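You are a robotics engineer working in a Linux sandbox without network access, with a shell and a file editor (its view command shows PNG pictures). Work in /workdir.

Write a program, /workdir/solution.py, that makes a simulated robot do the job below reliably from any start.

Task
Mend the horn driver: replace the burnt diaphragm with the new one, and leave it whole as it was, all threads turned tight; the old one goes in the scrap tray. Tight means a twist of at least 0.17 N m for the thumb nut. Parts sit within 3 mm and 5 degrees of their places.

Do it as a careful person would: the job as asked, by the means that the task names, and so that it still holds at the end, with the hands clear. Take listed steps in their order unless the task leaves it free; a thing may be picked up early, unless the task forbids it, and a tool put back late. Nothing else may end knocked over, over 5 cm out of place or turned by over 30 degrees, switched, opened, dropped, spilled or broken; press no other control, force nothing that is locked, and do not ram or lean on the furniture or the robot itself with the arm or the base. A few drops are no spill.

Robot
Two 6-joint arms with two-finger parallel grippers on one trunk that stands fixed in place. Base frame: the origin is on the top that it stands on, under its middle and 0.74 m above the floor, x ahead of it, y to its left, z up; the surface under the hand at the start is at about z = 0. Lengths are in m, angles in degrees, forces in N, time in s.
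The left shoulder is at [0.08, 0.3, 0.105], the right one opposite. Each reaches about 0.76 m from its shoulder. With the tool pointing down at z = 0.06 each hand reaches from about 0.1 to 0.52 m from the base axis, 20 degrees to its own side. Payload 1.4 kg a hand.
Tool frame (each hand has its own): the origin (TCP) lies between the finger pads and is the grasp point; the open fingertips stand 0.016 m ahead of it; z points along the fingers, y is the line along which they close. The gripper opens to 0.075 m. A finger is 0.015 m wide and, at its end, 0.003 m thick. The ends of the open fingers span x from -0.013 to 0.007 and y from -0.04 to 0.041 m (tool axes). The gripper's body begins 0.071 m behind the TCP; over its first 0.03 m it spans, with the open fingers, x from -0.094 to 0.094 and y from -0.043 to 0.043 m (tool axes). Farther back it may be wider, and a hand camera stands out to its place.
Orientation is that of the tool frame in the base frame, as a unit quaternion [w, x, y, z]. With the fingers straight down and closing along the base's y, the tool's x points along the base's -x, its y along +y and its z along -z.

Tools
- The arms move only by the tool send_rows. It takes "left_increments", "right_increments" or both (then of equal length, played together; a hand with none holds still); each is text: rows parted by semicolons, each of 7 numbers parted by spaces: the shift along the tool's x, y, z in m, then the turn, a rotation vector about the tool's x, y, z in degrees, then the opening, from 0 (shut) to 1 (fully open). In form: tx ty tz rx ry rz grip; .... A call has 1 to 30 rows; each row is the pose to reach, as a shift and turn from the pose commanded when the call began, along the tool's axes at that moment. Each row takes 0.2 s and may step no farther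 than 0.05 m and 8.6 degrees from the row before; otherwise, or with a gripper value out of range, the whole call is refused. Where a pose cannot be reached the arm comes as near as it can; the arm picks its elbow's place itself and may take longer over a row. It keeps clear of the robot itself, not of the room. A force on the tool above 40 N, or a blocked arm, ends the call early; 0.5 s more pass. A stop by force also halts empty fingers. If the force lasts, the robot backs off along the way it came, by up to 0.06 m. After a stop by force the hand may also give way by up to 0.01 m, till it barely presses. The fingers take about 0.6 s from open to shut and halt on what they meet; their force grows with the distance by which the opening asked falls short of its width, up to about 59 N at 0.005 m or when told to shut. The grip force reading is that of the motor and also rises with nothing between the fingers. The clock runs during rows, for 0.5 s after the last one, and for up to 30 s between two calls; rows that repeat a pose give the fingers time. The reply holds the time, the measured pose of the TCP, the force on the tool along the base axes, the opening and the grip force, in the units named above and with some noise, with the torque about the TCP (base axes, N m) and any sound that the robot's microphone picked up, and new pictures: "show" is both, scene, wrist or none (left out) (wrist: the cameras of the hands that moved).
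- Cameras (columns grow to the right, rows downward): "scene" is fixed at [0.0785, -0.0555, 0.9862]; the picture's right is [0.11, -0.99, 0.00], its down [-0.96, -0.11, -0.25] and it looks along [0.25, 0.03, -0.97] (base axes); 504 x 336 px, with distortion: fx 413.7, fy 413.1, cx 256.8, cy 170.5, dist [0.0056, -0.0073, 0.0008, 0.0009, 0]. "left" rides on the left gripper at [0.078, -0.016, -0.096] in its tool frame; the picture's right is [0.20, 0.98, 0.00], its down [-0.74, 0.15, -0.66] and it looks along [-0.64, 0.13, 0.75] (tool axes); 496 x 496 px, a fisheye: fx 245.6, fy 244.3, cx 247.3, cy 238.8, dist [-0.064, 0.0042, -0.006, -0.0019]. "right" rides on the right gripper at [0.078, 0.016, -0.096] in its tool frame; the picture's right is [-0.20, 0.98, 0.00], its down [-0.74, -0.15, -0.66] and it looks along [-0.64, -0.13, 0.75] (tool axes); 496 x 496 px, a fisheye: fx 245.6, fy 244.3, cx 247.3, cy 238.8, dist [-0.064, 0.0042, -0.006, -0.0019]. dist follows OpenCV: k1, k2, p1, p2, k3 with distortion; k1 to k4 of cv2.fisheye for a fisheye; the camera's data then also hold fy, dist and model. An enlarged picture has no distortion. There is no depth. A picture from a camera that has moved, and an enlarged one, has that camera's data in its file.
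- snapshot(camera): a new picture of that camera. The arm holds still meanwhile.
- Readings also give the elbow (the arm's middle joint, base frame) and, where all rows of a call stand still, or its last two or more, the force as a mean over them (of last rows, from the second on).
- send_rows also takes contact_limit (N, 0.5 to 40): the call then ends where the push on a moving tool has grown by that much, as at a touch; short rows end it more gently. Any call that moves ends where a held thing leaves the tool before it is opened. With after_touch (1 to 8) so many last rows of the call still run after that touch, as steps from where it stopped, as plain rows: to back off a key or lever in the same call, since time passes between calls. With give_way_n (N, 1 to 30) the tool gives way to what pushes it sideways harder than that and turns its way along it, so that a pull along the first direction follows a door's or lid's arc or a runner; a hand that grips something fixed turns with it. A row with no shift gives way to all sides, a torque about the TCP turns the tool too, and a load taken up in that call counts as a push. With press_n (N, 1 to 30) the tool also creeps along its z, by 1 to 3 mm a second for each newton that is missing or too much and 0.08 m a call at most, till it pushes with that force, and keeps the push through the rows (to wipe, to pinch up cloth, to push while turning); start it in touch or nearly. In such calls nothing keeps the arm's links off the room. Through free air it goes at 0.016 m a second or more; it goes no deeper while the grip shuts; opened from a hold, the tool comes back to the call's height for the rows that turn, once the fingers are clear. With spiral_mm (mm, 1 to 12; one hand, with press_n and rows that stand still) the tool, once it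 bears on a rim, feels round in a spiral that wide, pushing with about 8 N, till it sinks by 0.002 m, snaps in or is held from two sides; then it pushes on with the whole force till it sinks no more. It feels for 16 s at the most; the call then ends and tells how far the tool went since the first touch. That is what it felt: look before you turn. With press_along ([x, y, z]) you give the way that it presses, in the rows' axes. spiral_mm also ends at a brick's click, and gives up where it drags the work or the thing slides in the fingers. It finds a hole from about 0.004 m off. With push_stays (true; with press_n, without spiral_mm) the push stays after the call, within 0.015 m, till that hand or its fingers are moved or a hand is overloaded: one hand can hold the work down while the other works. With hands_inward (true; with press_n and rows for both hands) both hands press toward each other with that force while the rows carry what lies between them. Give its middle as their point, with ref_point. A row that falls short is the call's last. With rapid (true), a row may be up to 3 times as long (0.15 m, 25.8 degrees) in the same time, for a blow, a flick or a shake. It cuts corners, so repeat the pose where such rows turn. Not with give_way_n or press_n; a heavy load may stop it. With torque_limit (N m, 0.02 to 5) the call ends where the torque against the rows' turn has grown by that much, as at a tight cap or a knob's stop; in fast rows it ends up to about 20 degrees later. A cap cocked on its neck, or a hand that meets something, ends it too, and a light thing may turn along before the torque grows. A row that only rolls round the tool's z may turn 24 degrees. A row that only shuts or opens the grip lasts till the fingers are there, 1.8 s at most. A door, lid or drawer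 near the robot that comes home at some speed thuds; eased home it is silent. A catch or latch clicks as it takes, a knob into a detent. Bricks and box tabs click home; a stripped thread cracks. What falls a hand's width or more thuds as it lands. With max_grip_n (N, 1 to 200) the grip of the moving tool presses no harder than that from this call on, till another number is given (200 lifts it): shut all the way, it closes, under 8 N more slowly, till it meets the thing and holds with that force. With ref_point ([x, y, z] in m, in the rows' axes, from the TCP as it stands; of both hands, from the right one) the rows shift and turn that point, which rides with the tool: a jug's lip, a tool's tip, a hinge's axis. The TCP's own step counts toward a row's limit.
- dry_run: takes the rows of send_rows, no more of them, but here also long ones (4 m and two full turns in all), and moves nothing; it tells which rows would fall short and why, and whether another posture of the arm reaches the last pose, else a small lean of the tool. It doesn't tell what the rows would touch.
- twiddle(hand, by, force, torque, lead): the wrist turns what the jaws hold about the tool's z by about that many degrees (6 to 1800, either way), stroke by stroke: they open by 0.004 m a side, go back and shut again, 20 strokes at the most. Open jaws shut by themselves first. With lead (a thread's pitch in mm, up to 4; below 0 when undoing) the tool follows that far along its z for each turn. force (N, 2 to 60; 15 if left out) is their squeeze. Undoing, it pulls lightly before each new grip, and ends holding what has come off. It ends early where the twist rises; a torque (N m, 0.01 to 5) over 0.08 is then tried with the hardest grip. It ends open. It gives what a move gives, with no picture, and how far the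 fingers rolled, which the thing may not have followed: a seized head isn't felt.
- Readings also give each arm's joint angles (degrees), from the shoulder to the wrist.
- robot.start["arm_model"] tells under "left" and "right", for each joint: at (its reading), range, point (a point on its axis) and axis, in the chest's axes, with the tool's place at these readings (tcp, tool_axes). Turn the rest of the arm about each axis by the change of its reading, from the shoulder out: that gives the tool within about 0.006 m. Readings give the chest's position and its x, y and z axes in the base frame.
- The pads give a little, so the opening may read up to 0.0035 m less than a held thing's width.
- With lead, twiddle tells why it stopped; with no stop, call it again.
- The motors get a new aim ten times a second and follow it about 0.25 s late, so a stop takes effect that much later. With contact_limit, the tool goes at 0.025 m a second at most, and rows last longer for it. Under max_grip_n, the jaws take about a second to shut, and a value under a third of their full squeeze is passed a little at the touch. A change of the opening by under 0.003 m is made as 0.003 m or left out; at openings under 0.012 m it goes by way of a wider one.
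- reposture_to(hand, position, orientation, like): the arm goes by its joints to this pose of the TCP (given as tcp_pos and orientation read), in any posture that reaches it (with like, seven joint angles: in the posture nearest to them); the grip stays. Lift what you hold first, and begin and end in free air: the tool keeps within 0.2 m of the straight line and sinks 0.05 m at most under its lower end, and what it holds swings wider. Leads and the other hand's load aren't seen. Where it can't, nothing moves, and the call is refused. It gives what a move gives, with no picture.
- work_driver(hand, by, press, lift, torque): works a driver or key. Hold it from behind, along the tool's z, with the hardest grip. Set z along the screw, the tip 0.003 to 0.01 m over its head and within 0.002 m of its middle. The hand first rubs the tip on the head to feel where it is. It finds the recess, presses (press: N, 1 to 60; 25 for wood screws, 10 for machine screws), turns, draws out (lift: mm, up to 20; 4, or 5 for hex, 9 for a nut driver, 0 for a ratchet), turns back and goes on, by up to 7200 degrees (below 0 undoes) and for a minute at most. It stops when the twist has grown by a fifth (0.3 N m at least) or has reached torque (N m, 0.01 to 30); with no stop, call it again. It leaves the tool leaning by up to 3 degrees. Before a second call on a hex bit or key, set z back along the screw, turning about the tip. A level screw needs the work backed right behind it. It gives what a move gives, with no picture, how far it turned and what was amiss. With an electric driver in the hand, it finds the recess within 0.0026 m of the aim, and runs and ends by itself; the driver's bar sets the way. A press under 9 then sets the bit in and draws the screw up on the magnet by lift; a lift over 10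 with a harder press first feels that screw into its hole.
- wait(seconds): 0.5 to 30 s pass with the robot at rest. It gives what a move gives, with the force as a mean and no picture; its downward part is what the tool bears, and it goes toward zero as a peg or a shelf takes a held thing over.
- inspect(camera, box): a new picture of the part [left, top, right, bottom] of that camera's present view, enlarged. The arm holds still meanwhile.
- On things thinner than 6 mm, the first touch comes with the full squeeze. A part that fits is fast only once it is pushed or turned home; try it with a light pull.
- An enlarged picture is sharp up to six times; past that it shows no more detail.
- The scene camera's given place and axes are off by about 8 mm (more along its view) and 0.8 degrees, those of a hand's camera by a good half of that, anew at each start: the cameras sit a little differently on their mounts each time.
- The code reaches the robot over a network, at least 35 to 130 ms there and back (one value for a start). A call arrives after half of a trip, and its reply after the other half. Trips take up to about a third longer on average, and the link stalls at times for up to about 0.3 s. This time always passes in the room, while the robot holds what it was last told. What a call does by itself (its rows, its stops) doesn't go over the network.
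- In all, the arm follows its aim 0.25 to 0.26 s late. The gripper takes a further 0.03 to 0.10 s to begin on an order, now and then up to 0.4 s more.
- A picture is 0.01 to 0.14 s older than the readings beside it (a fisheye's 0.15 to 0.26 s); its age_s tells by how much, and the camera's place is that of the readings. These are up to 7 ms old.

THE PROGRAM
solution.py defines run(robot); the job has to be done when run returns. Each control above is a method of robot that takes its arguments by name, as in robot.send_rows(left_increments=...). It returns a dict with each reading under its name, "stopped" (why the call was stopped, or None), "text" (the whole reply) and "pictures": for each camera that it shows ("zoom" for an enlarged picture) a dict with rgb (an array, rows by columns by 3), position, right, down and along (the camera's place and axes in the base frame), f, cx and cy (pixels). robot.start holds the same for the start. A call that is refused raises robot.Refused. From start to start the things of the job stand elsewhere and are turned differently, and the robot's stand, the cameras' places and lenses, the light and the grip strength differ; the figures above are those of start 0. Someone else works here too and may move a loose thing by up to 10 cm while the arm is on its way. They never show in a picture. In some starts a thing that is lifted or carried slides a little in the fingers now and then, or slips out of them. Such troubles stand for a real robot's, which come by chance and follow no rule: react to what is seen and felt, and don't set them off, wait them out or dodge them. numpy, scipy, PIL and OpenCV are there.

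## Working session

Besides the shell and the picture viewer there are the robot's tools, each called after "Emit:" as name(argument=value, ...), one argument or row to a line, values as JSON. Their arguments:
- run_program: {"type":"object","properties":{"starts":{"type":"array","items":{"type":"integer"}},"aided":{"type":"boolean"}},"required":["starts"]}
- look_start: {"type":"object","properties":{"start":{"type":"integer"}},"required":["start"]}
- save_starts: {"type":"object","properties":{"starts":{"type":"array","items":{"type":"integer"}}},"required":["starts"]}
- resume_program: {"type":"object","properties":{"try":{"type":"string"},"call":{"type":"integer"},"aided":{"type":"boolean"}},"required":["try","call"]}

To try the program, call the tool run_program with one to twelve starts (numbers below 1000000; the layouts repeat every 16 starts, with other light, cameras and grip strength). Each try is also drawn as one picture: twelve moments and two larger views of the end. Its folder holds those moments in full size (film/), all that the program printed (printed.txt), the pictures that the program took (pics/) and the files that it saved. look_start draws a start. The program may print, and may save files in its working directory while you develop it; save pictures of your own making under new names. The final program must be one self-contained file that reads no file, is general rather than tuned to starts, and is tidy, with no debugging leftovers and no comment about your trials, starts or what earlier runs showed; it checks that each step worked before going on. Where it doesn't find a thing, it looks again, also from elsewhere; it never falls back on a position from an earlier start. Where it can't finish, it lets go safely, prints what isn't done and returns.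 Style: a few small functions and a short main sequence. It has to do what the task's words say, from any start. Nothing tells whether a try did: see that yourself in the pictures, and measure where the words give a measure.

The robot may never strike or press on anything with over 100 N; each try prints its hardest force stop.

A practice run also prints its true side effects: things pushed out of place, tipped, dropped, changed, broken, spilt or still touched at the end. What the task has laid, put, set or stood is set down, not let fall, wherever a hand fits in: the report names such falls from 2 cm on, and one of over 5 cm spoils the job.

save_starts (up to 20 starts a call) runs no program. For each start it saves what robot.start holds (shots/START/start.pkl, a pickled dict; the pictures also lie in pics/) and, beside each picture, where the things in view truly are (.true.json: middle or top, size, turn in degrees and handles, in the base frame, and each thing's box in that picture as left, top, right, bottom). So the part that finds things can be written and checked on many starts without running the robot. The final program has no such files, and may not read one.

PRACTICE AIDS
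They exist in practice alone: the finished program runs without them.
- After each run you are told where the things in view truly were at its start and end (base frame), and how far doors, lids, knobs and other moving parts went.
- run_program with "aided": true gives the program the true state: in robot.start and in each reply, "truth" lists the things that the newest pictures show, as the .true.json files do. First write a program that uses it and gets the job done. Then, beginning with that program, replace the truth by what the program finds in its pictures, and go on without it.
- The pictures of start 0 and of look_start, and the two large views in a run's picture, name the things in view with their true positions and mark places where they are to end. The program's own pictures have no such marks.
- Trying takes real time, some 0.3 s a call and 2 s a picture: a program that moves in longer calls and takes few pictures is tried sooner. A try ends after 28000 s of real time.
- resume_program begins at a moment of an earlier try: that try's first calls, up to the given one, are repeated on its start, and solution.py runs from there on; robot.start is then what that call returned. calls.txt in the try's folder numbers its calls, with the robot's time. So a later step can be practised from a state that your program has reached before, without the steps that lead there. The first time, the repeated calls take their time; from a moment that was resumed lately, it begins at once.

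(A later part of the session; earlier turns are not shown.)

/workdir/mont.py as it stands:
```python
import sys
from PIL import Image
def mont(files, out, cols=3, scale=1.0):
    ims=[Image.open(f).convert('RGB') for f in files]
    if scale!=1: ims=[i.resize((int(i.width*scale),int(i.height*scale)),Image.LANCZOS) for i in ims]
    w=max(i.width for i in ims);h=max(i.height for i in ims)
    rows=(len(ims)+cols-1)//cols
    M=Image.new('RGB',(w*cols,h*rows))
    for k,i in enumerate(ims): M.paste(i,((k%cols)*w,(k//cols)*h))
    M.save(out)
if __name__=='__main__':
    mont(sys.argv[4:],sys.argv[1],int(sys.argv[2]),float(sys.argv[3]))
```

```bash
cd /workdir; cat src/g_job.py; cat dev/trace.py; cat src/dbg.py
```

```text
# ---------------------------------------------------------------- handling

def reach(bench, thing, goal):
    """Brings open fingers round a thing; gives the hand and the grip."""
    for _ in range(4):
        if thing.where == LOST:
            find(bench, thing)
        (hand, grip), before = choose_grip(bench, thing, goal), thing.pose
        go(bench, hand, raised(before @ grip, .04))
        hand.grip(thing.opening)
        hand.step(raised(before @ grip, thing.top - thing.height + .016), pace=.012)
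        bench.locate(hand, thing)
        if apart(before, thing.pose) < .012 and abs(tilt(before) - tilt(thing.pose)) < 4:
            break
    else:
        raise Mishap(f'the {thing.name} does not stay put')
    if thing is not bench.cover:
        thing.pose = thing.pose @ spin(heading((inv(thing.pose) @ before)[:, 0]))
    T = thing.pose @ grip
    hand.settle(raised(T, thing.top - thing.height + .010), .0015)
    hand.settle(T)
    return hand, grip


def lift(bench, hand, thing, pull=.02):
    """Shuts the fingers on a thing, and lifts it once a light pull has shown that it is loose."""
    hand.grip(thing.width - .006, thing.squeeze)
    if not -.004 < hand.width - thing.width < .003:
        raise Mishap(f'the fingers did not meet the {thing.name}')
    start = hand.pose
    for height in np.arange(.008, pull + .001, .004):
        hand.step(raised(start, height), free=False)
        if hand.pose[2, 3] - start[2, 3] > .0025:
            break
    else:
        raise Mishap(f'the {thing.name} does not come loose')
    hand.load, hand.held, thing.where = thing, inv(start) @ thing.pose, IN_HAND
    hand.step(raised(start, thing.entry + .008), pace=.005)
    bench.feel(hand)


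def release(bench, hand):
    """Lets go of a load that something bears, and draws the fingers up off it."""
    thing, T = hand.load, hand.pose
    hand.step(T, free=False)
    hand.grip(min(thing.opening, thing.width + .012), thing.squeeze)
    hand.load = None
    bench.note(thing, T @ hand.held)
    hand.step(raised(T, thing.top - thing.height + .016))


def set_down(bench, hand, place):
    """Sets a load down at a place that the hand is over, and checks that it stands there."""
    thing = hand.load
    hand.step(raised(place @ inv(hand.held), .03), pace=.012)
    bench.feel(hand)
    T = place @ inv(hand.held)
    hand.settle(raised(T, .009), .002)
    if hand.lower(T) > .006:
        raise Mishap(f'something is in the way of the {thing.name}')
    release(bench, hand)
    bench.locate(hand, thing)


def park(bench, hand):
    """Sets a load down on the bare mat."""
    for _ in range(3):
        place = parking(bench, hand, hand.load, inv(hand.held))[1]
        if place is None:
            break
        go(bench, hand, place @ inv(hand.held))
        bench.overview(hand)
        if bench.bare[norm(PLAN - place[:2, 3], axis=2) < hand.load.radius].mean() > .95:
            return set_down(bench, hand, place)
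    raise Mishap(f'there is no room for the {hand.load.name}')


def grip_to_park(bench, thing):
    """A hand and a grip with which a thing can be taken and parked, and the place for it."""
    options = [(score, hand, grip, *parking(bench, hand, thing, grip)) for score, hand, grip in grips(bench, thing)]
    options = [(score + bonus, hand, grip, place) for score, hand, grip, bonus, place in options if place is not None]
    if not options:
        raise Mishap(f'no hand can take the {thing.name}')
    return best(options)[1:]


def choose_grip(bench, thing, goal):
    """A hand and a grip with which a thing can be put at the pose goal(), or else be parked."""
    options = grips(bench, thing, goal()) if goal else []
    return best(options)[1:] if options else grip_to_park(bench, thing)[:2]


def take(bench, thing, goal=None):
    """Takes a thing up so that it can be put at the pose goal(), or else parked; gives the hand that holds it."""
    for hand in bench.hands:
        if hand.load is thing:
            return hand
    hand, grip = reach(bench, thing, goal)
    threaded = thing in bench.nuts and thing.where == ON_DRIVER
    if threaded:
        run_off(bench, hand, thing, grip)
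    lift(bench, hand, thing, .008 if threaded else .02)
    return hand


def bring(bench, thing, goal):
    """Brings a thing over the pose goal(), by way of the mat if no grip serves at both ends; gives the hand and that pose."""
    for _ in range(3):
        hand = take(bench, thing, goal)
        if thing is bench.cover:
            merit, place = ease(bench, hand, thing, goal(), inv(hand.held)), goal()
        else:
            merit, place = best_way(bench, hand, thing, goal(), inv(hand.held))
        if merit > 0:
            go(bench, hand, raised(place @ inv(hand.held), thing.entry + .01))
            return hand, place
        park(bench, hand)
    raise Mishap(f'the {thing.name} cannot be brought to its place')


def insert(bench, thing):
    """Brings a thing to its seat and lowers it onto its guides till it rests; gives the hand, which still holds it."""
    hand, place = bring(bench, thing, lambda: bench.driver @ thing.seat)
    place = inv(bench.driver) @ place
    for aside in ((0, 0), (0, 0), (1, 0), (-1, 0), (0, 1), (0, -1)):
        for turn in range(5):
            bench.sight(hand)
            bench.feel(hand)
            T = shift(*.001 * np.array(aside)) @ bench.driver @ place @ inv(hand.held)
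            hover = raised(T, thing.entry + .003)
            if apart(hand.pose, hover) < .0007 and hand.error(hover) < .002:
                break
            if apart(hand.pose, hover) > .004:
                hand.step(raised(hover, .006))
            hand.settle(hover, .0005)
        if hand.lower(T) < thing.rest + .0025:
            return hand
        hand.step(hover)
    raise Mishap(f'the {thing.name} does not go onto its seat')


# ---------------------------------------------------------------- threads

TIGHT = .42  # N m as read, which leaves well over 0.17 N m when the wrist's own friction is taken off


class Wrench:
    """A hand at a nut on its stud, which it turns stroke by stroke about the stud's axis."""

    def __init__(self, bench, hand, nut, grip):
        self.hand, self.nut, self.grip, self.seat = hand, nut, grip, bench.driver @ nut.seat
        self.ahead = hand.arm.bearing(self.seat) - heading(-(self.seat @ grip)[:, 0])
        self.low, self.high = (sign * next((a for a in range(105, 20, -5) if self.can(sign * a)), 20) for sign in (-1, 1))

    def tool(self, turn, rise):
        return raised(self.seat, rise) @ spin(self.ahead + turn) @ self.grip

    def can(self, turn):
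        return min(self.hand.margin(self.tool(turn, rise)) for rise in (0, THREAD)) > 2

    @property
    def turn(self):
        return wrap(heading((inv(self.tool(0, 0) @ inv(self.grip)) @ self.hand.goal @ inv(self.grip))[:, 0]))

    def stroke(self, turn, rise, shut, **options):
        """Shuts or opens the fingers, then swings to a turn and a height; tells why it stopped early."""
        hand = self.hand
        start = (self.turn, (hand.goal @ inv(self.grip))[2, 3] - self.seat[2, 3])
        n = int(abs(turn - start[0]) / (22 if options.get('rapid') else 8)) + 1
        way = [hand.aim] + [hand.joints_for(self.tool(*at)) for at in np.linspace(start, (turn, rise), n + 1)[1:]]
        return hand.play(way, self.nut.width + (-.006 if shut else .012), free=not shut, **options)

    def wind_up(self):
        """Turns on in small steps after the twist has risen; tells whether the nut is then tight."""
        start = self.turn
        while self.turn > max(self.low - 8, start - 45):
            self.hand.play([self.hand.joints_for(pose(t=self.seat[:3, 3]) @ spin(-3) @ pose(t=-self.seat[:3, 3]) @ self.hand.goal)], free=False)
            if self.hand.reading('wrist_torque')[2] > TIGHT:
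                return True
        return False


def run_off(bench, hand, nut, grip):
    """Turns a nut till it lies loose on its stud, and leaves the open fingers round it."""
    wrench = Wrench(bench, hand, nut, grip)
    rise = min(THREAD, nut.pose[2, 3] - wrench.seat[2, 3])
    while rise < THREAD + 1.3 * PITCH:
        wrench.stroke(wrench.low, min(rise, .005), False, rapid=True)
        rise += PITCH * (wrench.high - wrench.low) / 360
        wrench.stroke(wrench.high, min(rise, .005), True, rapid=True)
    wrench.stroke(0, .005, False, rapid=True)
    nut.pose = raised(wrench.seat, THREAD) @ spin(wrench.ahead)
    bench.sight(hand)
    hand.settle(nut.pose @ grip)


def run_on(bench, hand, nut, grip):
    """Turns a nut that is on its stud down till it is tight, and draws the fingers up off it."""
    wrench = Wrench(bench, hand, nut, grip)
    rise, tight = nut.pose[2, 3] - wrench.seat[2, 3], False
    while not tight and rise > -3 * PITCH:
        wrench.stroke(wrench.high, max(rise, 0), False, rapid=True)
        rise -= PITCH * (wrench.high - wrench.low) / 360
        stopped = wrench.stroke(wrench.low, max(rise, 0) - .002, True, torque_limit=.15)
        tight = (stopped or hand.reading('wrist_torque')[2] > .2) and wrench.wind_up()
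    hand.grip(nut.width + .012)
    wrench.stroke(0, .002, False, rapid=True)
    hand.step(wrench.tool(0, .022))
    nut.pose = wrench.seat
    return tight


# ---------------------------------------------------------------- the job

def survey(bench, _):
    for hand in bench.hands:
        hand.travel(hand.home)
    for hand, view in tour(bench):
        for thing in (bench.new, bench.tray):
            if thing.where == LOST:
                bench.spot(hand, thing, view)
    if not all(hand.sightings for hand in bench.hands):
        raise Mishap('the driver is nowhere to be seen')
    for thing in (bench.new, bench.tray):
        if thing.where == LOST:
            find(bench, thing)
    bench.reserved = [(grip_to_park(bench, bench.cover)[2], bench.cover.radius)]


def take_off(bench, thing):
    if thing.where == LOST:
        find(bench, thing)
    if thing.where != ON_BENCH or apart(thing.pose, bench.driver) < .1:
        park(bench, take(bench, thing))


def scrap(bench, thing):
    def goal():
        return raised(bench.tray.pose, TRAY_FLOOR)

    take(bench, thing, goal)
    find(bench, bench.tray)
    set_down(bench, *bring(bench, thing, goal))
    find(bench, bench.tray)
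    if apart(thing.pose, bench.tray.pose) > .03:
        raise Mishap(f'the {thing.name} is not in the tray')


def check_seated(bench, hand, thing):
    bench.locate(hand, thing)
    if thing.where != ON_DRIVER or thing.pose[2, 3] - (bench.driver @ thing.seat)[2, 3] > .002:
        raise Mishap(f'the {thing.name} is not down on its seat')
    thing.pose = bench.driver @ thing.seat


def put_on(bench, thing):
    hand = insert(bench, thing)
    release(bench, hand)
    check_seated(bench, hand, thing)


def screw_on(bench, nut):
    hand = insert(bench, nut)
    grip = inv(hand.held)
    hand.load, nut.where, nut.pose = None, ON_DRIVER, raised(bench.driver @ nut.seat, THREAD)
    tight = run_on(bench, hand, nut, grip)
    check_seated(bench, hand, nut)
    if not tight:
        raise Mishap(f'the {nut.name} does not get tight')


def recover(bench):
    """Frees the hands after a mishap; one that still has its load keeps it."""
    for hand in bench.hands:
        hand.reply, hand.moving = bench.robot.wait(seconds=1), False
        hand.play([hand.joints], free=False)
        if hand.load and hand.width < hand.load.width - .004:
            hand.load.where, hand.load.pose, hand.load = LOST, hand.pose @ hand.held, None
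        elif hand.load is None and hand.opening < hand.width + .002:
            hand.play([hand.aim], min(WIDEST, hand.width + .012), free=False)


def attempt(bench, step, thing):
    for left in (3, 2, 1, 0):
        try:
            return step(bench, thing)
        except Mishap as mishap:
            print(f'{mishap}; {"trying again" if left else "giving up"}')
            recover(bench)
            if not left:
                raise


def withdraw(bench):
    """Sets down whatever is still held, and takes the hands clear."""
    for hand in bench.hands:
        for step in [lambda: hand.load and park(bench, hand), lambda: cross(bench, hand, hand.home)]:
            try:
                step()
            except Mishap as mishap:
                print(mishap)


def run(robot):
    bench = Bench(robot)
    steps = [('find the driver, the new diaphragm and the tray', survey, None)]
    steps += [(f'take off the {thing.name}', take_off, thing) for thing in (*bench.nuts, bench.cover)]
    steps += [('scrap the burnt diaphragm', scrap, bench.old)]
    steps += [(f'put on the {thing.name}', put_on, thing) for thing in (bench.new, bench.cover)]
    steps += [(f'tighten the {nut.name}', screw_on, nut) for nut in bench.nuts]
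    try:
        while steps:
            attempt(bench, *steps[0][1:])
            steps.pop(0)
    except Mishap:
        print('Not done: ' + '; '.join(step[0] for step in steps))
    withdraw(bench)
    if not steps:
        print('The driver is mended.')

RESUME = None
STOP = None
_T = {'f': None, 'bench': None, 'k': 0, 'pics': 0}
def tr(*a):
    if _T['f'] is None: _T['f'] = open('trace.txt', 'w', buffering=1)
    b = _T['bench']
    print('%4d %4.0f' % (b.robot.n, max(h.reply['time_s'] for h in b.hands)), *a, file=_T['f'])
def mm(v): return '[' + ' '.join('%.1f' % (x * 1000) for x in v) + ']'
def short(T): return 'None' if T is None else '%s t%.1f y%.1f' % (mm(T[:3, 3]), tilt(T), heading(T[:, 0]))
def state(h): return '%s %s F%s Tz%.2f w%.1f %s' % (h.side[0], mm(h.pose[:3, 3]), h.reading('wrist_force'), h.reading('wrist_torque')[2], h.width * 1000, h.reply['stopped'] or '')
def hook(owner, name, after=None, before=None):
    get, put = (owner.__getitem__, owner.__setitem__) if isinstance(owner, dict) else (lambda n: getattr(owner, n), lambda n, f: setattr(owner, n, f))
    f = get(name)
    def g(*a, **k):
        pre = before(*a, **k) if before else None
        r = f(*a, **k)
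        if after: after(r, pre, *a, **k)
        return r
    put(name, g)
def _fit(r, pre, view, part, poses, *a, **k):
    T, q = r; _T['pics'] += 1; _T['last'] = (_T['pics'], q)
    im = overlay(view, [(part, T)]); cv2.putText(im, '%d %.2f' % (_T['pics'], q), (4, 18), 0, .6, (255, 255, 255), 2)
    cv2.imwrite('f%03d.jpg' % _T['pics'], im[:, :, ::-1])
    pickle.dump(dict(picture=dict(view.picture, rgb=cv2.imencode('.png', view.picture['rgb'])[1]), camera=view.camera, tool=view.tool, width=view.width, screens=view.screens, part=part, T=T, q=q, guess=poses[len(poses) // 2]), open('f%03d.pkl' % _T['pics'], 'wb'))
hook(View, 'fit', _fit)
hook(Bench, 'fit', lambda r, p, b, h, t, g, *a, **k: tr('  fit', t.name, t.where, 'f%d %.2f' % _T['last'], 'None' if r is None else 'd' + mm(r[:3, 3] - g[:3, 3]) + ' ' + short(r)))
hook(Bench, 'sight', lambda r, p, b, h: tr('  sight', h.side[0], 'f%d %.2f' % _T['last'], mm(h.pose[:3, 3] - p[:3, 3]), np.degrees(untwist(inv(p) @ h.pose)[3:])), lambda b, h: h.pose)
hook(Bench, 'put_driver', lambda r, p, b, T: tr('  DRIVER', short(T)))
hook(Bench, 'feel', lambda r, p, b, h: tr('  held', mm(h.held[:3, 3]), np.degrees(h.held[:2, 2]), state(h)))
hook(Bench, 'note', lambda r, p, b, t, T: tr('  note', t.name, t.where, short(t.pose)))
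hook(Bench, 'spot_tray', lambda r, p, b, v: tr('  tray', short(r)))
hook(Hand, 'calibrate', lambda r, p, h: tr('  cal', h.side[0], '%.2f' % h.mount_share, mm(h.mount[:3, 3] - p[:3, 3])), lambda h: h.mount)
hook(Hand, 'lower', lambda r, p, h, T, *a: tr('  lower %.1f' % (r * 1000), 'from', mm(p[:3, 3] - T[:3, 3]), 'to', mm(h.pose[:3, 3] - T[:3, 3]), state(h)), lambda h, *a: h.pose)
hook(Hand, 'grip', lambda r, p, h, o, *a: tr('  grip %.0f' % (o * 1000), state(h)))
hook(Hand, 'play', lambda r, p, h, *a, **k: (r or 'sound' in h.reply['text'].lower()) and tr('  STOP', state(h), [l for l in h.reply['text'].split('\n') if 'sound' in l.lower()]))
hook(Wrench, 'stroke', lambda r, p, w, turn, rise, shut, **k: shut and tr('  stroke %.0f %.1f' % (turn, rise * 1000), mm((w.hand.pose @ inv(w.grip))[:3, 3] - w.seat[:3, 3]), state(w.hand)))
hook(Wrench, 'wind_up', lambda r, p, w: tr('  wind', r, '%.0f -> %.0f' % (p, w.turn), state(w.hand)), lambda w: w.turn)
hook(globals(), 'choose_grip', lambda r, p, b, t, g: tr(' plan', t.name, r[0].side[0], 'turn %.0f lean %.0f' % (wrap(heading(-(t.pose @ r[1])[:, 0]) - r[0].arm.bearing(t.pose)), 180 - tilt(r[1])), short(t.pose)))
hook(globals(), 'set_down', None, lambda b, h, P: tr(' set_down', short(P)))
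hook(globals(), 'recover', lambda r, p, b: tr(' RECOVERED', *[state(h) for h in b.hands]))
_mis = Mishap.__init__
def _mishap(self, *a): _mis(self, *a); tr(' MISHAP', *a)
Mishap.__init__ = _mishap
_attempt, _Bench, _run = attempt, Bench, run
def attempt(bench, step, thing):
    _T['k'] += 1
    if RESUME and _T['k'] <= RESUME[1]: return
    if STOP and _T['k'] > STOP: raise Mishap('stop')
    tr('== STEP', _T['k'], step.__name__, thing and thing.name)
    _attempt(bench, step, thing)
    pickle.dump((bench.robot.n, _plain(bench, set())), open('cp_%d.pkl' % _T['k'], 'wb'))
    tr('== CP', _T['k'], 'call', bench.robot.n)
_init = Bench.__init__
def _bench(self, robot):
    if RESUME:
        n, d = pickle.load(open('/workdir/runs/%s/cp_%d.pkl' % RESUME, 'rb'))
        self.__dict__.update(_live(d, Counted(robot, n), {}).__dict__)
    else: _init(self, Counted(robot))
    _T['bench'] = self
Bench.__init__ = _bench

import pickle, time
np.set_printoptions(precision=2, suppress=True, linewidth=170)
_n = [0]
def things(r, name): return [t for t in r.get('truth', []) if t['name'] == name]
def fmt(T): return '%s tilt(%.1f %.1f) yaw %.1f' % ((T[:3, 3] * 1000).round(1), *np.degrees(T[:2, 2] * np.sign(T[2, 2])), heading(T[:3, 0] * np.sign(T[2, 2])))
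def log(h, tag=''):
    print(tag, h.side[0], 't%.0f' % h.reply['time_s'], fmt(h.pose), 'F', h.reading('wrist_force'), 'T', h.reading('wrist_torque'), 'w%.1f' % (h.width * 1000), h.reading('grasp_force'), h.reply['stopped'] or '')
def extra(h):
    print('   >>', ' | '.join(l for l in h.reply['text'].split('\n') if not l.startswith(('left_', 'right_', 'chest', 'time_s'))))
def keep(view, tag, **kw):
    _n[0] += 1
    pickle.dump(dict(picture=view.picture, camera=view.camera, tool=view.tool, width=view.width, **kw), open('%03d_%s.pkl' % (_n[0], tag), 'wb'))
def overlay(view, items, k=1):
    im = cv2.resize((255 * (view.picture['rgb'] / 255.) ** 0.6).astype(np.uint8), None, fx=k, fy=k, interpolation=cv2.INTER_CUBIC)
    for (part, T), col in zip(items, [(0, 255, 0), (255, 0, 255), (0, 255, 255), (255, 255, 0)] * 3):
        P, D = view.edges(part, T)
        for u in view.pixels(T, P): cv2.circle(im, tuple(int(round(((v + .5) * k - .5) * 16)) for v in u), 9, col, -1, cv2.LINE_AA, 4)
    return im
def load(f):
    d = pickle.load(open(f, 'rb')); v = View(d['picture'], d['camera'], d['tool'], d['width']); v.d = d; return v
def tile(ims, cols, out='v/a.png', k=1):
    ims = [np.pad(i[:496 * 2, :], ((0, max(0, ims[0].shape[1] - i.shape[0])), (0, max(0, ims[0].shape[1] - i.shape[1])), (0, 0)))[:ims[0].shape[1], :ims[0].shape[1]] for i in ims]
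    ims += [ims[0] * 0] * (-len(ims) % cols)
    cv2.imwrite(out, cv2.resize(np.vstack([np.hstack(ims[i:i + cols]) for i in range(0, len(ims), cols)])[:, :, ::-1], None, fx=k, fy=k, interpolation=cv2.INTER_AREA))

class Counted:
    def __init__(self, robot, n=0): self.robot, self.n, self.start, self.Refused = robot, n, robot.start, robot.Refused
    def __getattr__(self, name):
        def call(**kw):
            self.n += 1
            return getattr(self.robot, name)(**kw)
        return call
def _plain(o, seen):
    if isinstance(o, (Counted,)): return '@robot'
    if isinstance(o, dict): return {k: _plain(v, seen) for k, v in o.items()}
    if isinstance(o, (list, tuple)): return type(o)(_plain(v, seen) for v in o)
    if type(o).__name__ in ('Bench', 'Hand', 'Arm', 'Thing', 'View'):
        if id(o) in seen: return {'@ref': id(o)}
        seen.add(id(o)); return {'@cls': type(o).__name__, '@id': id(o), 'd': _plain(o.__dict__, seen)}
    return o
def _live(o, robot, made):
    if isinstance(o, str) and o == '@robot': return robot
    if isinstance(o, dict):
        if '@ref' in o: return made[o['@ref']]
        if '@cls' in o:
            x = made[o['@id']] = object.__new__(globals()[o['@cls']]); x.__dict__.update(_live(o['d'], robot, made)); return x
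        return {k: _live(v, robot, made) for k, v in o.items()}
    if isinstance(o, (list, tuple)): return type(o)(_live(v, robot, made) for v in o)
    return o
def checkpoint(bench, tag):
    pickle.dump((bench.robot.n, _plain(bench, set())), open('cp_%s.pkl' % tag, 'wb'))
    print('== CP', tag, 'call', bench.robot.n, 't%.0f' % max(h.reply['time_s'] for h in bench.hands))
def restore(robot, run, tag):
    n, d = pickle.load(open('/workdir/runs/%s/cp_%s.pkl' % (run, tag), 'rb'))
    return _live(d, Counted(robot, n), {})
def downward(point, yaw): return grasp(point, yaw) @ shift(z=.01)
def loadfit(f):
    d = pickle.load(open(f, 'rb')); d['picture']['rgb'] = cv2.imdecode(d['picture']['rgb'], 1)
    v = View(d['picture'], d['camera'], d['tool'], d['width']); v.screens = d['screens']; v.d = d; return v
```

```bash
cd /workdir; ls runs | tail -8; awk '$1>=583' runs/023_start0/trace.txt | cut -c1-190 | tail -n 130
```

```text
021_start5
021_start6
021_start7
021_start8
021_start9
022_start0
022_start10
023_start0
 583  818   note thumb nut 1 on the driver [345.8 -5.1 76.2] t0.0 y3.7
 583  818 == CP 9 call 583
 583  818 == STEP 10 screw_on thumb nut 2
 583  818  plan thumb nut 2 l turn 0 lean 8 [218.5 104.1 12.7] t0.0 y50.6
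 586  827   grip 42 l [216.8 104.4 124.5] F[0.7 0.1 0.4] Tz0.00 w42.4 
 589  830   fit thumb nut 2 on the bench f44 0.67 d[1.9 0.3 -0.1] [220.4 104.3 12.6] t0.2 y50.8
 589  830   note thumb nut 2 on the bench [220.4 104.3 12.6] t0.0 y50.8
 596  836   grip 18 l [220.0 105.3 35.2] F[-0.2  0.2 -0.2] Tz0.00 w23.1 
 600  840   fit thumb nut 2 in the hand f45 0.66 d[-0.1 0.6 0.8] [220.2 105.5 32.0] t0.8 y54.1
 600  840   held [2.8 0.0 21.6] [-8.7  -0.33] l [220.0 105.7 53.7] F[-0.1 -0.4 -1.3] Tz0.03 w23.1 
 604  844   sight l f46 0.56 [2.0 0.7 -0.8] [0.67 0.19 0.09]
 605  844   fit thumb nut 2 in the hand f47 0.65 d[-0.2 0.2 0.3] [258.7 40.1 111.2] t0.8 y51.7
 605  844   held [3.0 -0.0 21.3] [-8.79 -0.29] l [258.8 40.5 132.7] F[-1.7  1.5 -2.4] Tz-0.02 w23.1 
 610  848   sight l f48 0.55 [0.6 -0.5 0.2] [ 0.51  0.72 -0.26]
 611  848   fit thumb nut 2 in the hand f49 0.68 d[-0.0 0.0 0.1] [256.2 39.2 91.3] t1.0 y51.8
 611  848   held [3.0 -0.0 21.3] [-8.77 -0.23] l [256.5 39.4 112.8] F[ 0.2 -0.2 -1.2] Tz0.02 w23.1 
 619  855   sight l f50 0.54 [0.0 0.2 -0.2] [-0.15 -0.05  0.11]
 620  855   fit thumb nut 2 in the hand f51 0.69 d[-0.0 0.0 -0.0] [256.7 37.4 91.3] t0.3 y52.0
 620  855   held [3.0 -0.0 21.3] [-8.79 -0.21] l [256.5 37.8 112.8] F[ 0.8 -1.5 -0.1] Tz0.00 w23.1 
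 628  861   sight l f52 0.56 [0.1 0.0 0.3] [0.03 0.02 0.1 ]
 629  861   fit thumb nut 2 in the hand f53 0.70 d[-0.0 0.0 0.0] [256.6 39.9 92.1] t0.1 y52.0
 629  861   held [3.0 -0.0 21.3] [-8.81 -0.17] l [256.4 40.2 113.6] F[ 0.1  1.  -0.9] Tz-0.06 w23.1 
 633  864   sight l f54 0.54 [-0.5 0.1 -0.1] [-0.01 -0.07 -0.03]
 634  864   fit thumb nut 2 in the hand f55 0.69 d[-0.0 0.0 0.0] [255.2 39.4 90.7] t0.1 y51.8
 634  864   held [3.0 -0.0 21.3] [-8.81 -0.16] l [255.1 39.7 112.2] F[ 0.9 -1.1 -0.1] Tz-0.01 w23.1 
 637  867   lower 11.8 from [-0.6 0.0 14.7] to [-1.1 0.5 11.8] l [254.5 40.2 109.3] F[ 1.1 -1.5  5. ] Tz0.01 w22.3 
 640  869   sight l f56 0.55 [0.5 -0.5 0.2] [ 0.39  0.33 -0.15]
 641  869   fit thumb nut 2 in the hand f57 0.68 d[-0.6 0.8 0.0] [254.2 41.4 93.6] t0.6 y58.1
 641  869   held [4.0 -0.0 21.1] [-8.11 -0.31] l [254.8 40.9 115.1] F[-0.7  0.2 -0.9] Tz-0.02 w22.3 
 647  874   sight l f58 0.55 [-1.0 0.1 -0.5] [-0.78 -0.49  0.18]
 648  874   fit thumb nut 2 in the hand f59 0.66 d[-0.1 0.1 0.2] [255.1 39.7 90.5] t0.9 y51.7
 648  874   held [4.1 -0.0 20.9] [-8.09 -0.28] l [255.4 38.8 111.8] F[ 0.9 -0.9  0.3] Tz-0.01 w22.3 
 652  877   sight l f60 0.57 [0.4 0.4 0.5] [-0.03 -0.09 -0.08]
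 653  877   fit thumb nut 2 in the hand f61 0.67 d[0.0 0.0 0.0] [256.5 39.7 91.7] t0.3 y51.7
 653  877   held [4.1 -0.0 20.9] [-8.08 -0.28] l [257.0 38.8 113.0] F[-1.6  1.2 -1.4] Tz0.04 w22.3 
 656  881   lower 12.2 from [0.6 0.3 15.7] to [0.8 -0.2 12.2] l [257.2 38.3 109.5] F[-0.2 -1.3  6. ] Tz-0.01 w22.3 
 659  883   sight l f62 0.56 [0.0 -0.1 0.2] [-0.04 -0.07  0.07]
 660  883   fit thumb nut 2 in the hand f63 0.67 d[-0.0 -0.0 -0.0] [256.2 39.9 91.7] t0.1 y51.8
 660  883   held [4.1 -0.0 20.9] [-8.08 -0.25] l [256.9 39.0 112.9] F[-0.3  1.2 -1.7] Tz0.04 w22.3 
 663  886   lower 12.7 from [-0.5 0.5 15.7] to [-0.5 -1.2 12.7] l [256.8 37.3 109.9] F[-0.2  0.1  6.7] Tz-0.02 w22.3 
 666  888   sight l f64 0.55 [0.7 0.2 -0.3] [ 0.14 -0.1  -0.19]
 667  888   fit thumb nut 2 in the hand f65 0.69 d[-0.0 -0.0 -0.0] [256.5 38.8 91.6] t0.4 y51.5
 667  888   held [4.1 -0.0 20.9] [-8.09 -0.23] l [257.2 38.0 112.9] F[-0.7  0.6 -1. ] Tz0.02 w22.3 
 675  894   sight l f66 0.53 [-0.1 -0.2 -0.3] [-0.01 -0.07 -0.04]
 676  894   fit thumb nut 2 in the hand f67 0.66 d[-0.0 0.0 0.0] [254.2 39.3 91.4] t0.2 y52.0
 676  894   held [4.1 -0.0 20.9] [-8.08 -0.21] l [254.9 38.5 112.6] F[-1.7  1.2 -0.7] Tz0.00 w22.3 
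 679  898   lower 11.9 from [-0.5 -0.0 15.4] to [-0.8 0.1 11.9] l [254.5 38.6 109.2] F[ 0.7 -0.8  6.8] Tz0.00 w22.3 
 682  900   sight l f68 0.56 [0.8 -0.1 0.5] [-0.07  0.12  0.  ]
 683  900   fit thumb nut 2 in the hand f69 0.68 d[0.0 -0.0 0.0] [254.4 39.8 92.4] t0.3 y51.6
 683  900   held [4.1 -0.0 20.9] [-8.06 -0.19] l [255.0 39.0 113.7] F[-1.   1.7 -1.7] Tz-0.01 w22.3 
 691  906   sight l f70 0.57 [-0.4 -0.0 -0.6] [-0.    0.01  0.26]
 692  906   fit thumb nut 2 in the hand f71 0.67 d[-0.0 -0.0 -0.0] [254.4 41.7 90.5] t0.0 y51.3
 692  906   held [4.1 -0.0 20.9] [-8.05 -0.17] l [255.0 40.8 111.7] F[ 0.5 -0.9 -0.3] Tz0.00 w22.3 
 700  912   sight l f72 0.54 [-0.1 -0.1 -0.1] [ 0.09  0.07 -0.18]
 701  912   fit thumb nut 2 in the hand f73 0.67 d[-0.0 -0.0 0.0] [255.1 40.9 90.8] t0.2 y51.7
 701  912   held [4.1 -0.0 20.9] [-8.04 -0.17] l [255.7 40.0 112.1] F[ 1.  -0.6  0.1] Tz0.02 w22.3 
 709  919   sight l f74 0.55 [-0.1 0.1 0.1] [-0.18 -0.12  0.24]
 710  919   fit thumb nut 2 in the hand f75 0.68 d[-0.0 -0.0 0.0] [255.5 40.2 91.1] t0.1 y51.6
 710  919   held [4.1 -0.0 20.9] [-8.04 -0.14] l [256.0 39.3 112.3] F[-0.2 -0.2  0.1] Tz-0.06 w22.3 
 715  924   lower 6.0 from [-0.3 -0.2 15.1] to [-0.1 0.7 6.0] l [256.3 40.1 103.3] F[-0.4 -0.6  4.7] Tz-0.02 w22.3 
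 717  936   stroke -105 3.6 [4.6 4.1 5.4] l [258.9 42.8 102.6] F[ 1.9  0.6 -0.1] Tz0.01 w23.7 
 719  950   stroke -105 3.0 [4.5 3.8 4.8] l [258.8 42.5 102.0] F[ 3.  -0.5  1.9] Tz0.05 w22.3 
 721  964   stroke -105 2.4 [4.3 3.7 4.9] l [258.5 42.4 102.1] F[3.3 0.  2.8] Tz0.04 w23.5 
 723  976   stroke -105 1.9 [3.9 3.8 3.1] l [258.2 42.5 100.3] F[ 2.3 -1.1  0.4] Tz0.07 w23.7 
 725  990   stroke -105 1.3 [3.5 3.7 3.6] l [257.9 42.4 100.8] F[0.3 0.7 0.2] Tz0.04 w22.3 
 727 1004   stroke -105 0.7 [4.0 3.9 2.6] l [258.4 42.5 99.8] F[2.  0.5 0.6] Tz0.02 w23.5 
 729 1017   stroke -105 0.1 [3.2 3.5 1.9] l [257.6 42.2 99.1] F[ 2.6  0.3 -0.6] Tz-0.01 w23.5 
 731 1030   stroke -105 -0.5 [3.7 3.6 2.1] l [258.0 42.3 99.3] F[ 1.4  2.  -0.6] Tz0.04 w22.3 
 733 1043   stroke -105 -1.1 [3.7 3.3 1.8] l [258.0 42.1 99.0] F[0.8 0.9 0.4] Tz0.08 w23.5 
 735 1057   stroke -105 -1.6 [3.6 3.3 1.0] l [257.8 42.0 98.2] F[ 2.4 -0.8  0.6] Tz0.04 w23.1 
 737 1065   STOP l [253.2 41.6 97.9] F[ 1.4 -0.5  0.4] Tz-0.05 w22.5 stopped in row 12 (left hand): the torque grew by the amount asked; the commanded pose is now the measured one []
 737 1065   stroke -105 -2.0 [-3.9 2.6 0.7] l [253.2 41.6 97.9] F[ 1.4 -0.5  0.4] Tz-0.05 w22.5 stopped in row 12 (left hand): the torque grew by the amount asked; the commanded pose is now 
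 744 1071   wind True 31 -> 10 l [254.0 42.3 97.4] F[-0.7  1.5 -0.4] Tz0.48 w22.5 
 745 1072   grip 36 l [254.3 43.5 97.5] F[-1.   1.6 -0.6] Tz0.04 w35.5 
 749 1075   sight l f76 0.53 [-1.1 -0.8 0.1] [-0.37  0.08 -0.72]
 750 1075   fit thumb nut 2 on the driver f77 0.91 d[-0.2 0.1 0.4] [255.6 39.5 76.4] t0.4 y2.3
 750 1075   note thumb nut 2 on the driver [255.8 39.4 76.4] t0.0 y3.7
 750 1075 == CP 10 call 750
 750 1075 == STEP 11 screw_on thumb nut 3
 750 1075  plan thumb nut 3 r turn 25 lean 0 [245.8 -148.4 12.3] t0.0 y1.4
 754 1084   grip 42 r [245.3 -148.6 125.5] F[ 0.3  0.2 -0.2] Tz-0.02 w42.0 
 757 1086   fit thumb nut 3 on the bench f78 0.00 None
 758 1086   fit thumb nut 3 on the bench f79 0.00 None
 758 1086  MISHAP the thumb nut 3 is not where it was
 764 1093  RECOVERED l [278.2 299.5 163.1] F[0.6 0.6 0.6] Tz-0.03 w47.5  r [243.8 -148.3 56.6] F[ 0.5 -0.5 -0.5] Tz-0.01 w54.0 
 767 1098   grip 75 r [278.3 -99.6 161.0] F[-0.5 -0.6 -0.3] Tz0.02 w75.0 
 770 1099   fit thumb nut 3 lost f80 0.46 d[-0.1 0.8 -0.8] [333.9 -131.2 11.2] t7.1 y7.6
 770 1099   note thumb nut 3 on the bench [333.9 -131.2 11.2] t7.1 y7.6
 770 1099  plan thumb nut 3 r turn 0 lean 0 [333.9 -131.2 11.2] t7.1 y7.6
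 772 1102   grip 42 r [333.5 -131.5 131.6] F[-0.5  0.2  0.3] Tz-0.01 w42.0 
 775 1106   fit thumb nut 3 on the bench f81 0.15 None
 776 1106   fit thumb nut 3 on the bench f82 0.26 None
 776 1106  MISHAP the thumb nut 3 is not where it was
 782 1113  RECOVERED l [275.9 298.8 163.8] F[ 1.4 -0.2  0.5] Tz-0.03 w59.4  r [332.2 -132.6 56.7] F[-1.3  0.6  0.5] Tz-0.02 w54.0 
 785 1117   grip 75 r [369.8 -102.2 158.3] F[-0.9 -0.8 -1.9] Tz0.00 w75.0 
 788 1118   fit thumb nut 3 lost f83 0.43 None
 789 1118   fit thumb nut 3 lost f84 0.18 None
 790 1118   fit thumb nut 3 lost f85 0.17 None
 794 1122   fit thumb nut 3 lost f86 0.44 None
 795 1122   fit thumb nut 3 lost f87 0.19 None
 796 1122   fit thumb nut 3 lost f88 0.18 None
 800 1127   fit thumb nut 3 lost f89 0.40 None
 801 1127   fit thumb nut 3 lost f90 0.04 None
 802 1127   fit thumb nut 3 lost f91 0.09 None
 806 1132   fit thumb nut 3 lost f92 0.23 None
 807 1132   fit thumb nut 3 lost f93 0.42 None
 808 1132   fit thumb nut 3 lost f94 0.07 None
 811 1140   grip 75 l [276.6 62.4 158.7] F[-0.3  1.2 -0.3] Tz-0.03 w74.5 
 814 1140   fit thumb nut 3 lost f95 0.31 None
 815 1140   fit thumb nut 3 lost f96 0.23 None
 816 1140   fit thumb nut 3 lost f97 0.33 None
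 820 1145   fit thumb nut 3 lost f98 0.36 None
 821 1145   fit thumb nut 3 lost f99 0.11 None
 822 1145   fit thumb nut 3 lost f100 0.28 None
 826 1149   fit thumb nut 3 lost f101 0.21 None
 827 1149   fit thumb nut 3 lost f102 0.30 None
 828 1149   fit thumb nut 3 lost f103 0.30 None
 832 1154   fit thumb nut 3 lost f104 0.00 None
 833 1154   fit thumb nut 3 lost f105 0.00 None
 834 1154   fit thumb nut 3 lost f106 0.14 None
 834 1154  MISHAP the thumb nut 3 is nowhere to be seen
 840 1161  RECOVERED l [308.8 210.9 158.9] F[-0.7 -0.5 -0.3] Tz0.04 w74.5  r [280.2 -302.2 159.8] F[-1.  -0.4 -1. ] Tz0.01 w75.0 
 845 1167   fit thumb nut 3 lost f107 0.48 d[2.3 0.3 -11.7] [336.3 -131.7 0.3] t7.5 y8.1
 845 1167   note thumb nut 3 on the bench [336.3 -131.7 0.3] t7.5 y8.1
 845 1167  plan thumb nut 3 r turn 0 lean 0 [336.3 -131.7 0.3] t7.5 y8.1
 847 1171   grip 42 r [334.8 -131.4 128.4] F[1.3 0.9 0.6] Tz-0.02 w42.0 
 850 1174   fit thumb nut 3 on the bench f108 0.16 None
 851 1174   fit thumb nut 3 on the bench f109 0.24 None
 851 1174  MISHAP the thumb nut 3 is not where it was
 857 1180  RECOVERED l [278.3 300.5 159.6] F[ 0.1 -0.5 -0.4] Tz0.01 w74.5  r [334.6 -130.3 46.0] F[-1.2 -0.3  0.5] Tz0.00 w54.0 
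```

```bash
cd /workdir; ls runs/023_start0 | grep -v '^f[0-9]' ; ls runs/023_start0/film runs/023_start0/pics | head -60; awk '$1<=470' runs/023_start0/trace.txt | grep -E "STEP|plan|set_down|note|MISHAP|STOP|tray" | cut -c1-170; grep -n "nut 3" runs/022_start0/trace.txt | cut -c1-150
```

```text
calls.txt
cp_10.pkl
cp_6.pkl
cp_7.pkl
cp_8.pkl
cp_9.pkl
film
film.png
pics
printed.txt
solution.py
trace.txt
runs/023_start0/film:
00_0s.png
01_38s.png
02_85s.png
03_122s.png
04_192s.png
05_271s.png
06_419s.png
07_573s.png
08_708s.png
09_840s.png
10_1043s.png
11_1186s.png

runs/023_start0/pics:
324_zoom.json
324_zoom.png
331_zoom.json
331_zoom.png
332_zoom.json
332_zoom.png
347_zoom.json
347_zoom.png
351_right.json
351_right.png
355_zoom.json
355_zoom.png
365_zoom.json
365_zoom.png
371_right.json
371_right.png
377_zoom.json
377_zoom.png
386_zoom.json
386_zoom.png
390_zoom.json
390_zoom.png
392_zoom.json
392_zoom.png
400_zoom.json
400_zoom.png
401_zoom.json
401_zoom.png
409_zoom.json
409_zoom.png
410_zoom.json
410_zoom.png
418_zoom.json
418_zoom.png
419_zoom.json
419_zoom.png
427_zoom.json
427_zoom.png
428_zoom.json
428_zoom.png
438_zoom.json
438_zoom.png
439_zoom.json
439_zoom.png
445_zoom.json
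 280  444 == STEP 6 scrap burnt diaphragm
 280  444  plan burnt diaphragm r turn 0 lean 4 [287.9 -8.9 58.0] t0.0 y3.7
 288  455   note burnt diaphragm on the driver [287.9 -8.9 58.0] t0.0 y3.7
 306  474   tray [312.0 -262.0 12.0] t0.0 y90.0
 307  475  set_down [312.0 -262.0 16.0] t0.0 y-40.0
 317  485   note burnt diaphragm on the bench [311.5 -261.2 14.0] t0.0 y-40.1
 320  487   note burnt diaphragm on the bench [311.2 -262.3 14.1] t0.0 y-40.1
 325  492   tray [312.0 -264.0 12.0] t0.0 y90.0
 325  492 == STEP 7 put_on new diaphragm
 325  492  plan new diaphragm l turn 0 lean 0 [137.4 118.8 11.5] t0.0 y-0.0
 331  502   note new diaphragm on the bench [134.2 117.5 14.0] t0.0 y-0.0
 387  548   note new diaphragm on the driver [287.9 -8.9 58.0] t0.0 y3.7
 391  550   note new diaphragm on the driver [287.9 -8.9 58.6] t0.0 y3.7
 391  550 == STEP 8 put_on back cover
 391  550  plan back cover l turn 0 lean 0 [309.9 184.7 12.0] t0.0 y32.7
 397  558   note back cover on the bench [312.7 182.8 10.7] t0.0 y32.0
 463  614   note back cover on the driver [287.9 -8.9 58.0] t0.0 y3.7
 467  617   note back cover on the driver [287.9 -8.9 58.0] t0.0 y3.7
 467  617 == STEP 9 screw_on thumb nut 1
 467  617  plan thumb nut 1 r turn 0 lean 12 [161.4 -80.3 13.2] t0.0 y31.1
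90: 178  288 == STEP 4 take_off thumb nut 3
91: 178  288  plan thumb nut 3 r turn 0 lean 0 [262.2 -60.9 76.0] t0.0 y3.7
94: 186  299   fit thumb nut 3 on the driver f25 0.83 d[-0.2 -0.1 0.5] [262.0 -60.9 76.5] t0.1 y3.8
95: 186  299   note thumb nut 3 on the driver [262.2 -60.9 76.5] t0.0 y3.7
110: 227  388   fit thumb nut 3 in the hand f27 0.75 d[0.1 -0.5 0.6] [263.2 -61.2 101.5] t0.3 y-12.6
113: 234  394   fit thumb nut 3 in the hand f28 0.73 d[0.1 -0.0 -0.2] [244.3 -150.1 41.2] t0.3 y1.8
117: 242  402   note thumb nut 3 on the bench [246.2 -147.5 15.7] t0.0 y1.5
118: 245  404   fit thumb nut 3 on the bench f29 0.84 d[-0.4 -0.9 -3.4] [245.8 -148.4 12.3] t0.5 y1.4
119: 245  404   note thumb nut 3 on the bench [245.8 -148.4 12.3] t0.0 y1.4
```

```bash
cd /workdir; python3 mont.py v/a.png 3 1.0 runs/023_start0/film/0[6-9]*.png runs/023_start0/film/1*.png; cat runs/023_start0/printed.txt | head -20; sed -n '750,760p' runs/023_start0/calls.txt | cut -c1-200;  wc -l runs/023_start0/calls.txt; head -3 runs/023_start0/calls.txt | cut -c1-200
```

```text
the thumb nut 3 is not where it was; trying again
the thumb nut 3 is not where it was; trying again
the thumb nut 3 is nowhere to be seen; trying again
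the thumb nut 3 is not where it was; giving up
Not done: tighten the thumb nut 3
750 1079.8 s send_rows
751 1082.6 s send_rows
752 1083.5 s send_rows
753 1085.3 s send_rows
754 1086.4 s wait
755 1086.4 s inspect
756 1086.6 s inspect
757 1088.4 s wait
758 1089.1 s send_rows
759 1090.1 s send_rows
760 1091.7 s wait
858 runs/023_start0/calls.txt
1 2.0 s send_rows
2 3.9 s send_rows
3 4.7 s send_rows
```

View /workdir/v/a.png

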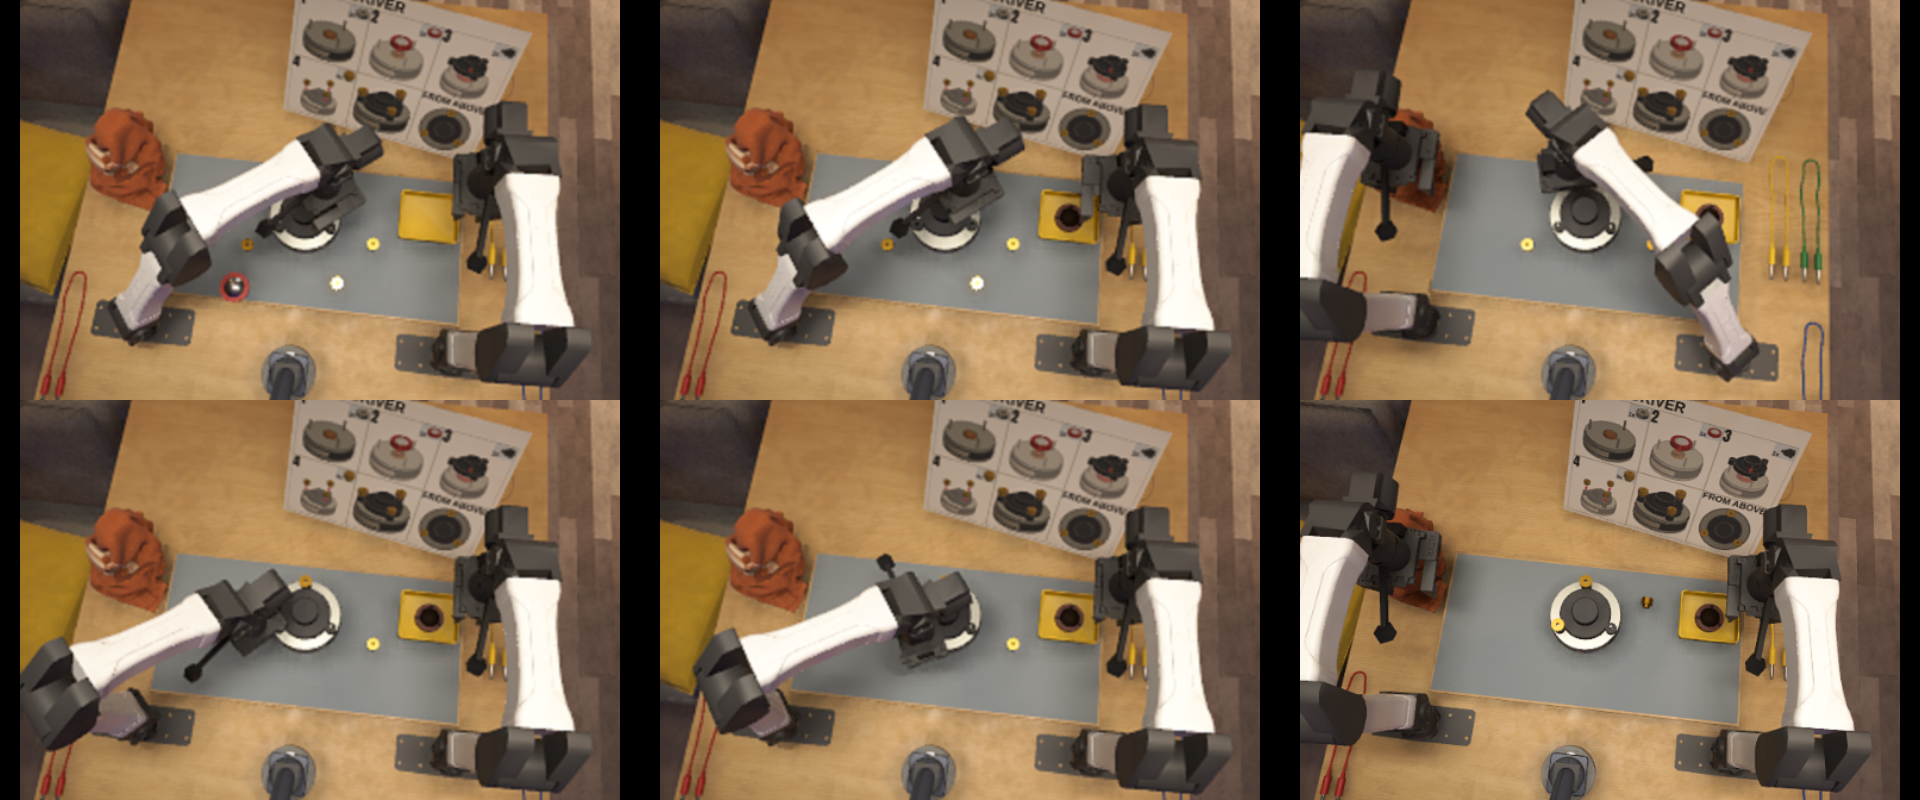

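```bash
cd /workdir; ls runs/023_start0/pics | grep png | tail -50 | head -14; python3 mont.py v/a.png 3 0.9 runs/023_start0/f078.jpg runs/023_start0/f079.jpg runs/023_start0/f080.jpg runs/023_start0/f081.jpg runs/023_start0/f083.jpg runs/023_start0/f086.jpg
```

```text
748_zoom.png
749_zoom.png
757_zoom.png
758_zoom.png
766_zoom.png
767_zoom.png
809_zoom.png
810_zoom.png
817_zoom.png
818_zoom.png
830_right.png
831_zoom.png
836_zoom.png
837_zoom.png
```

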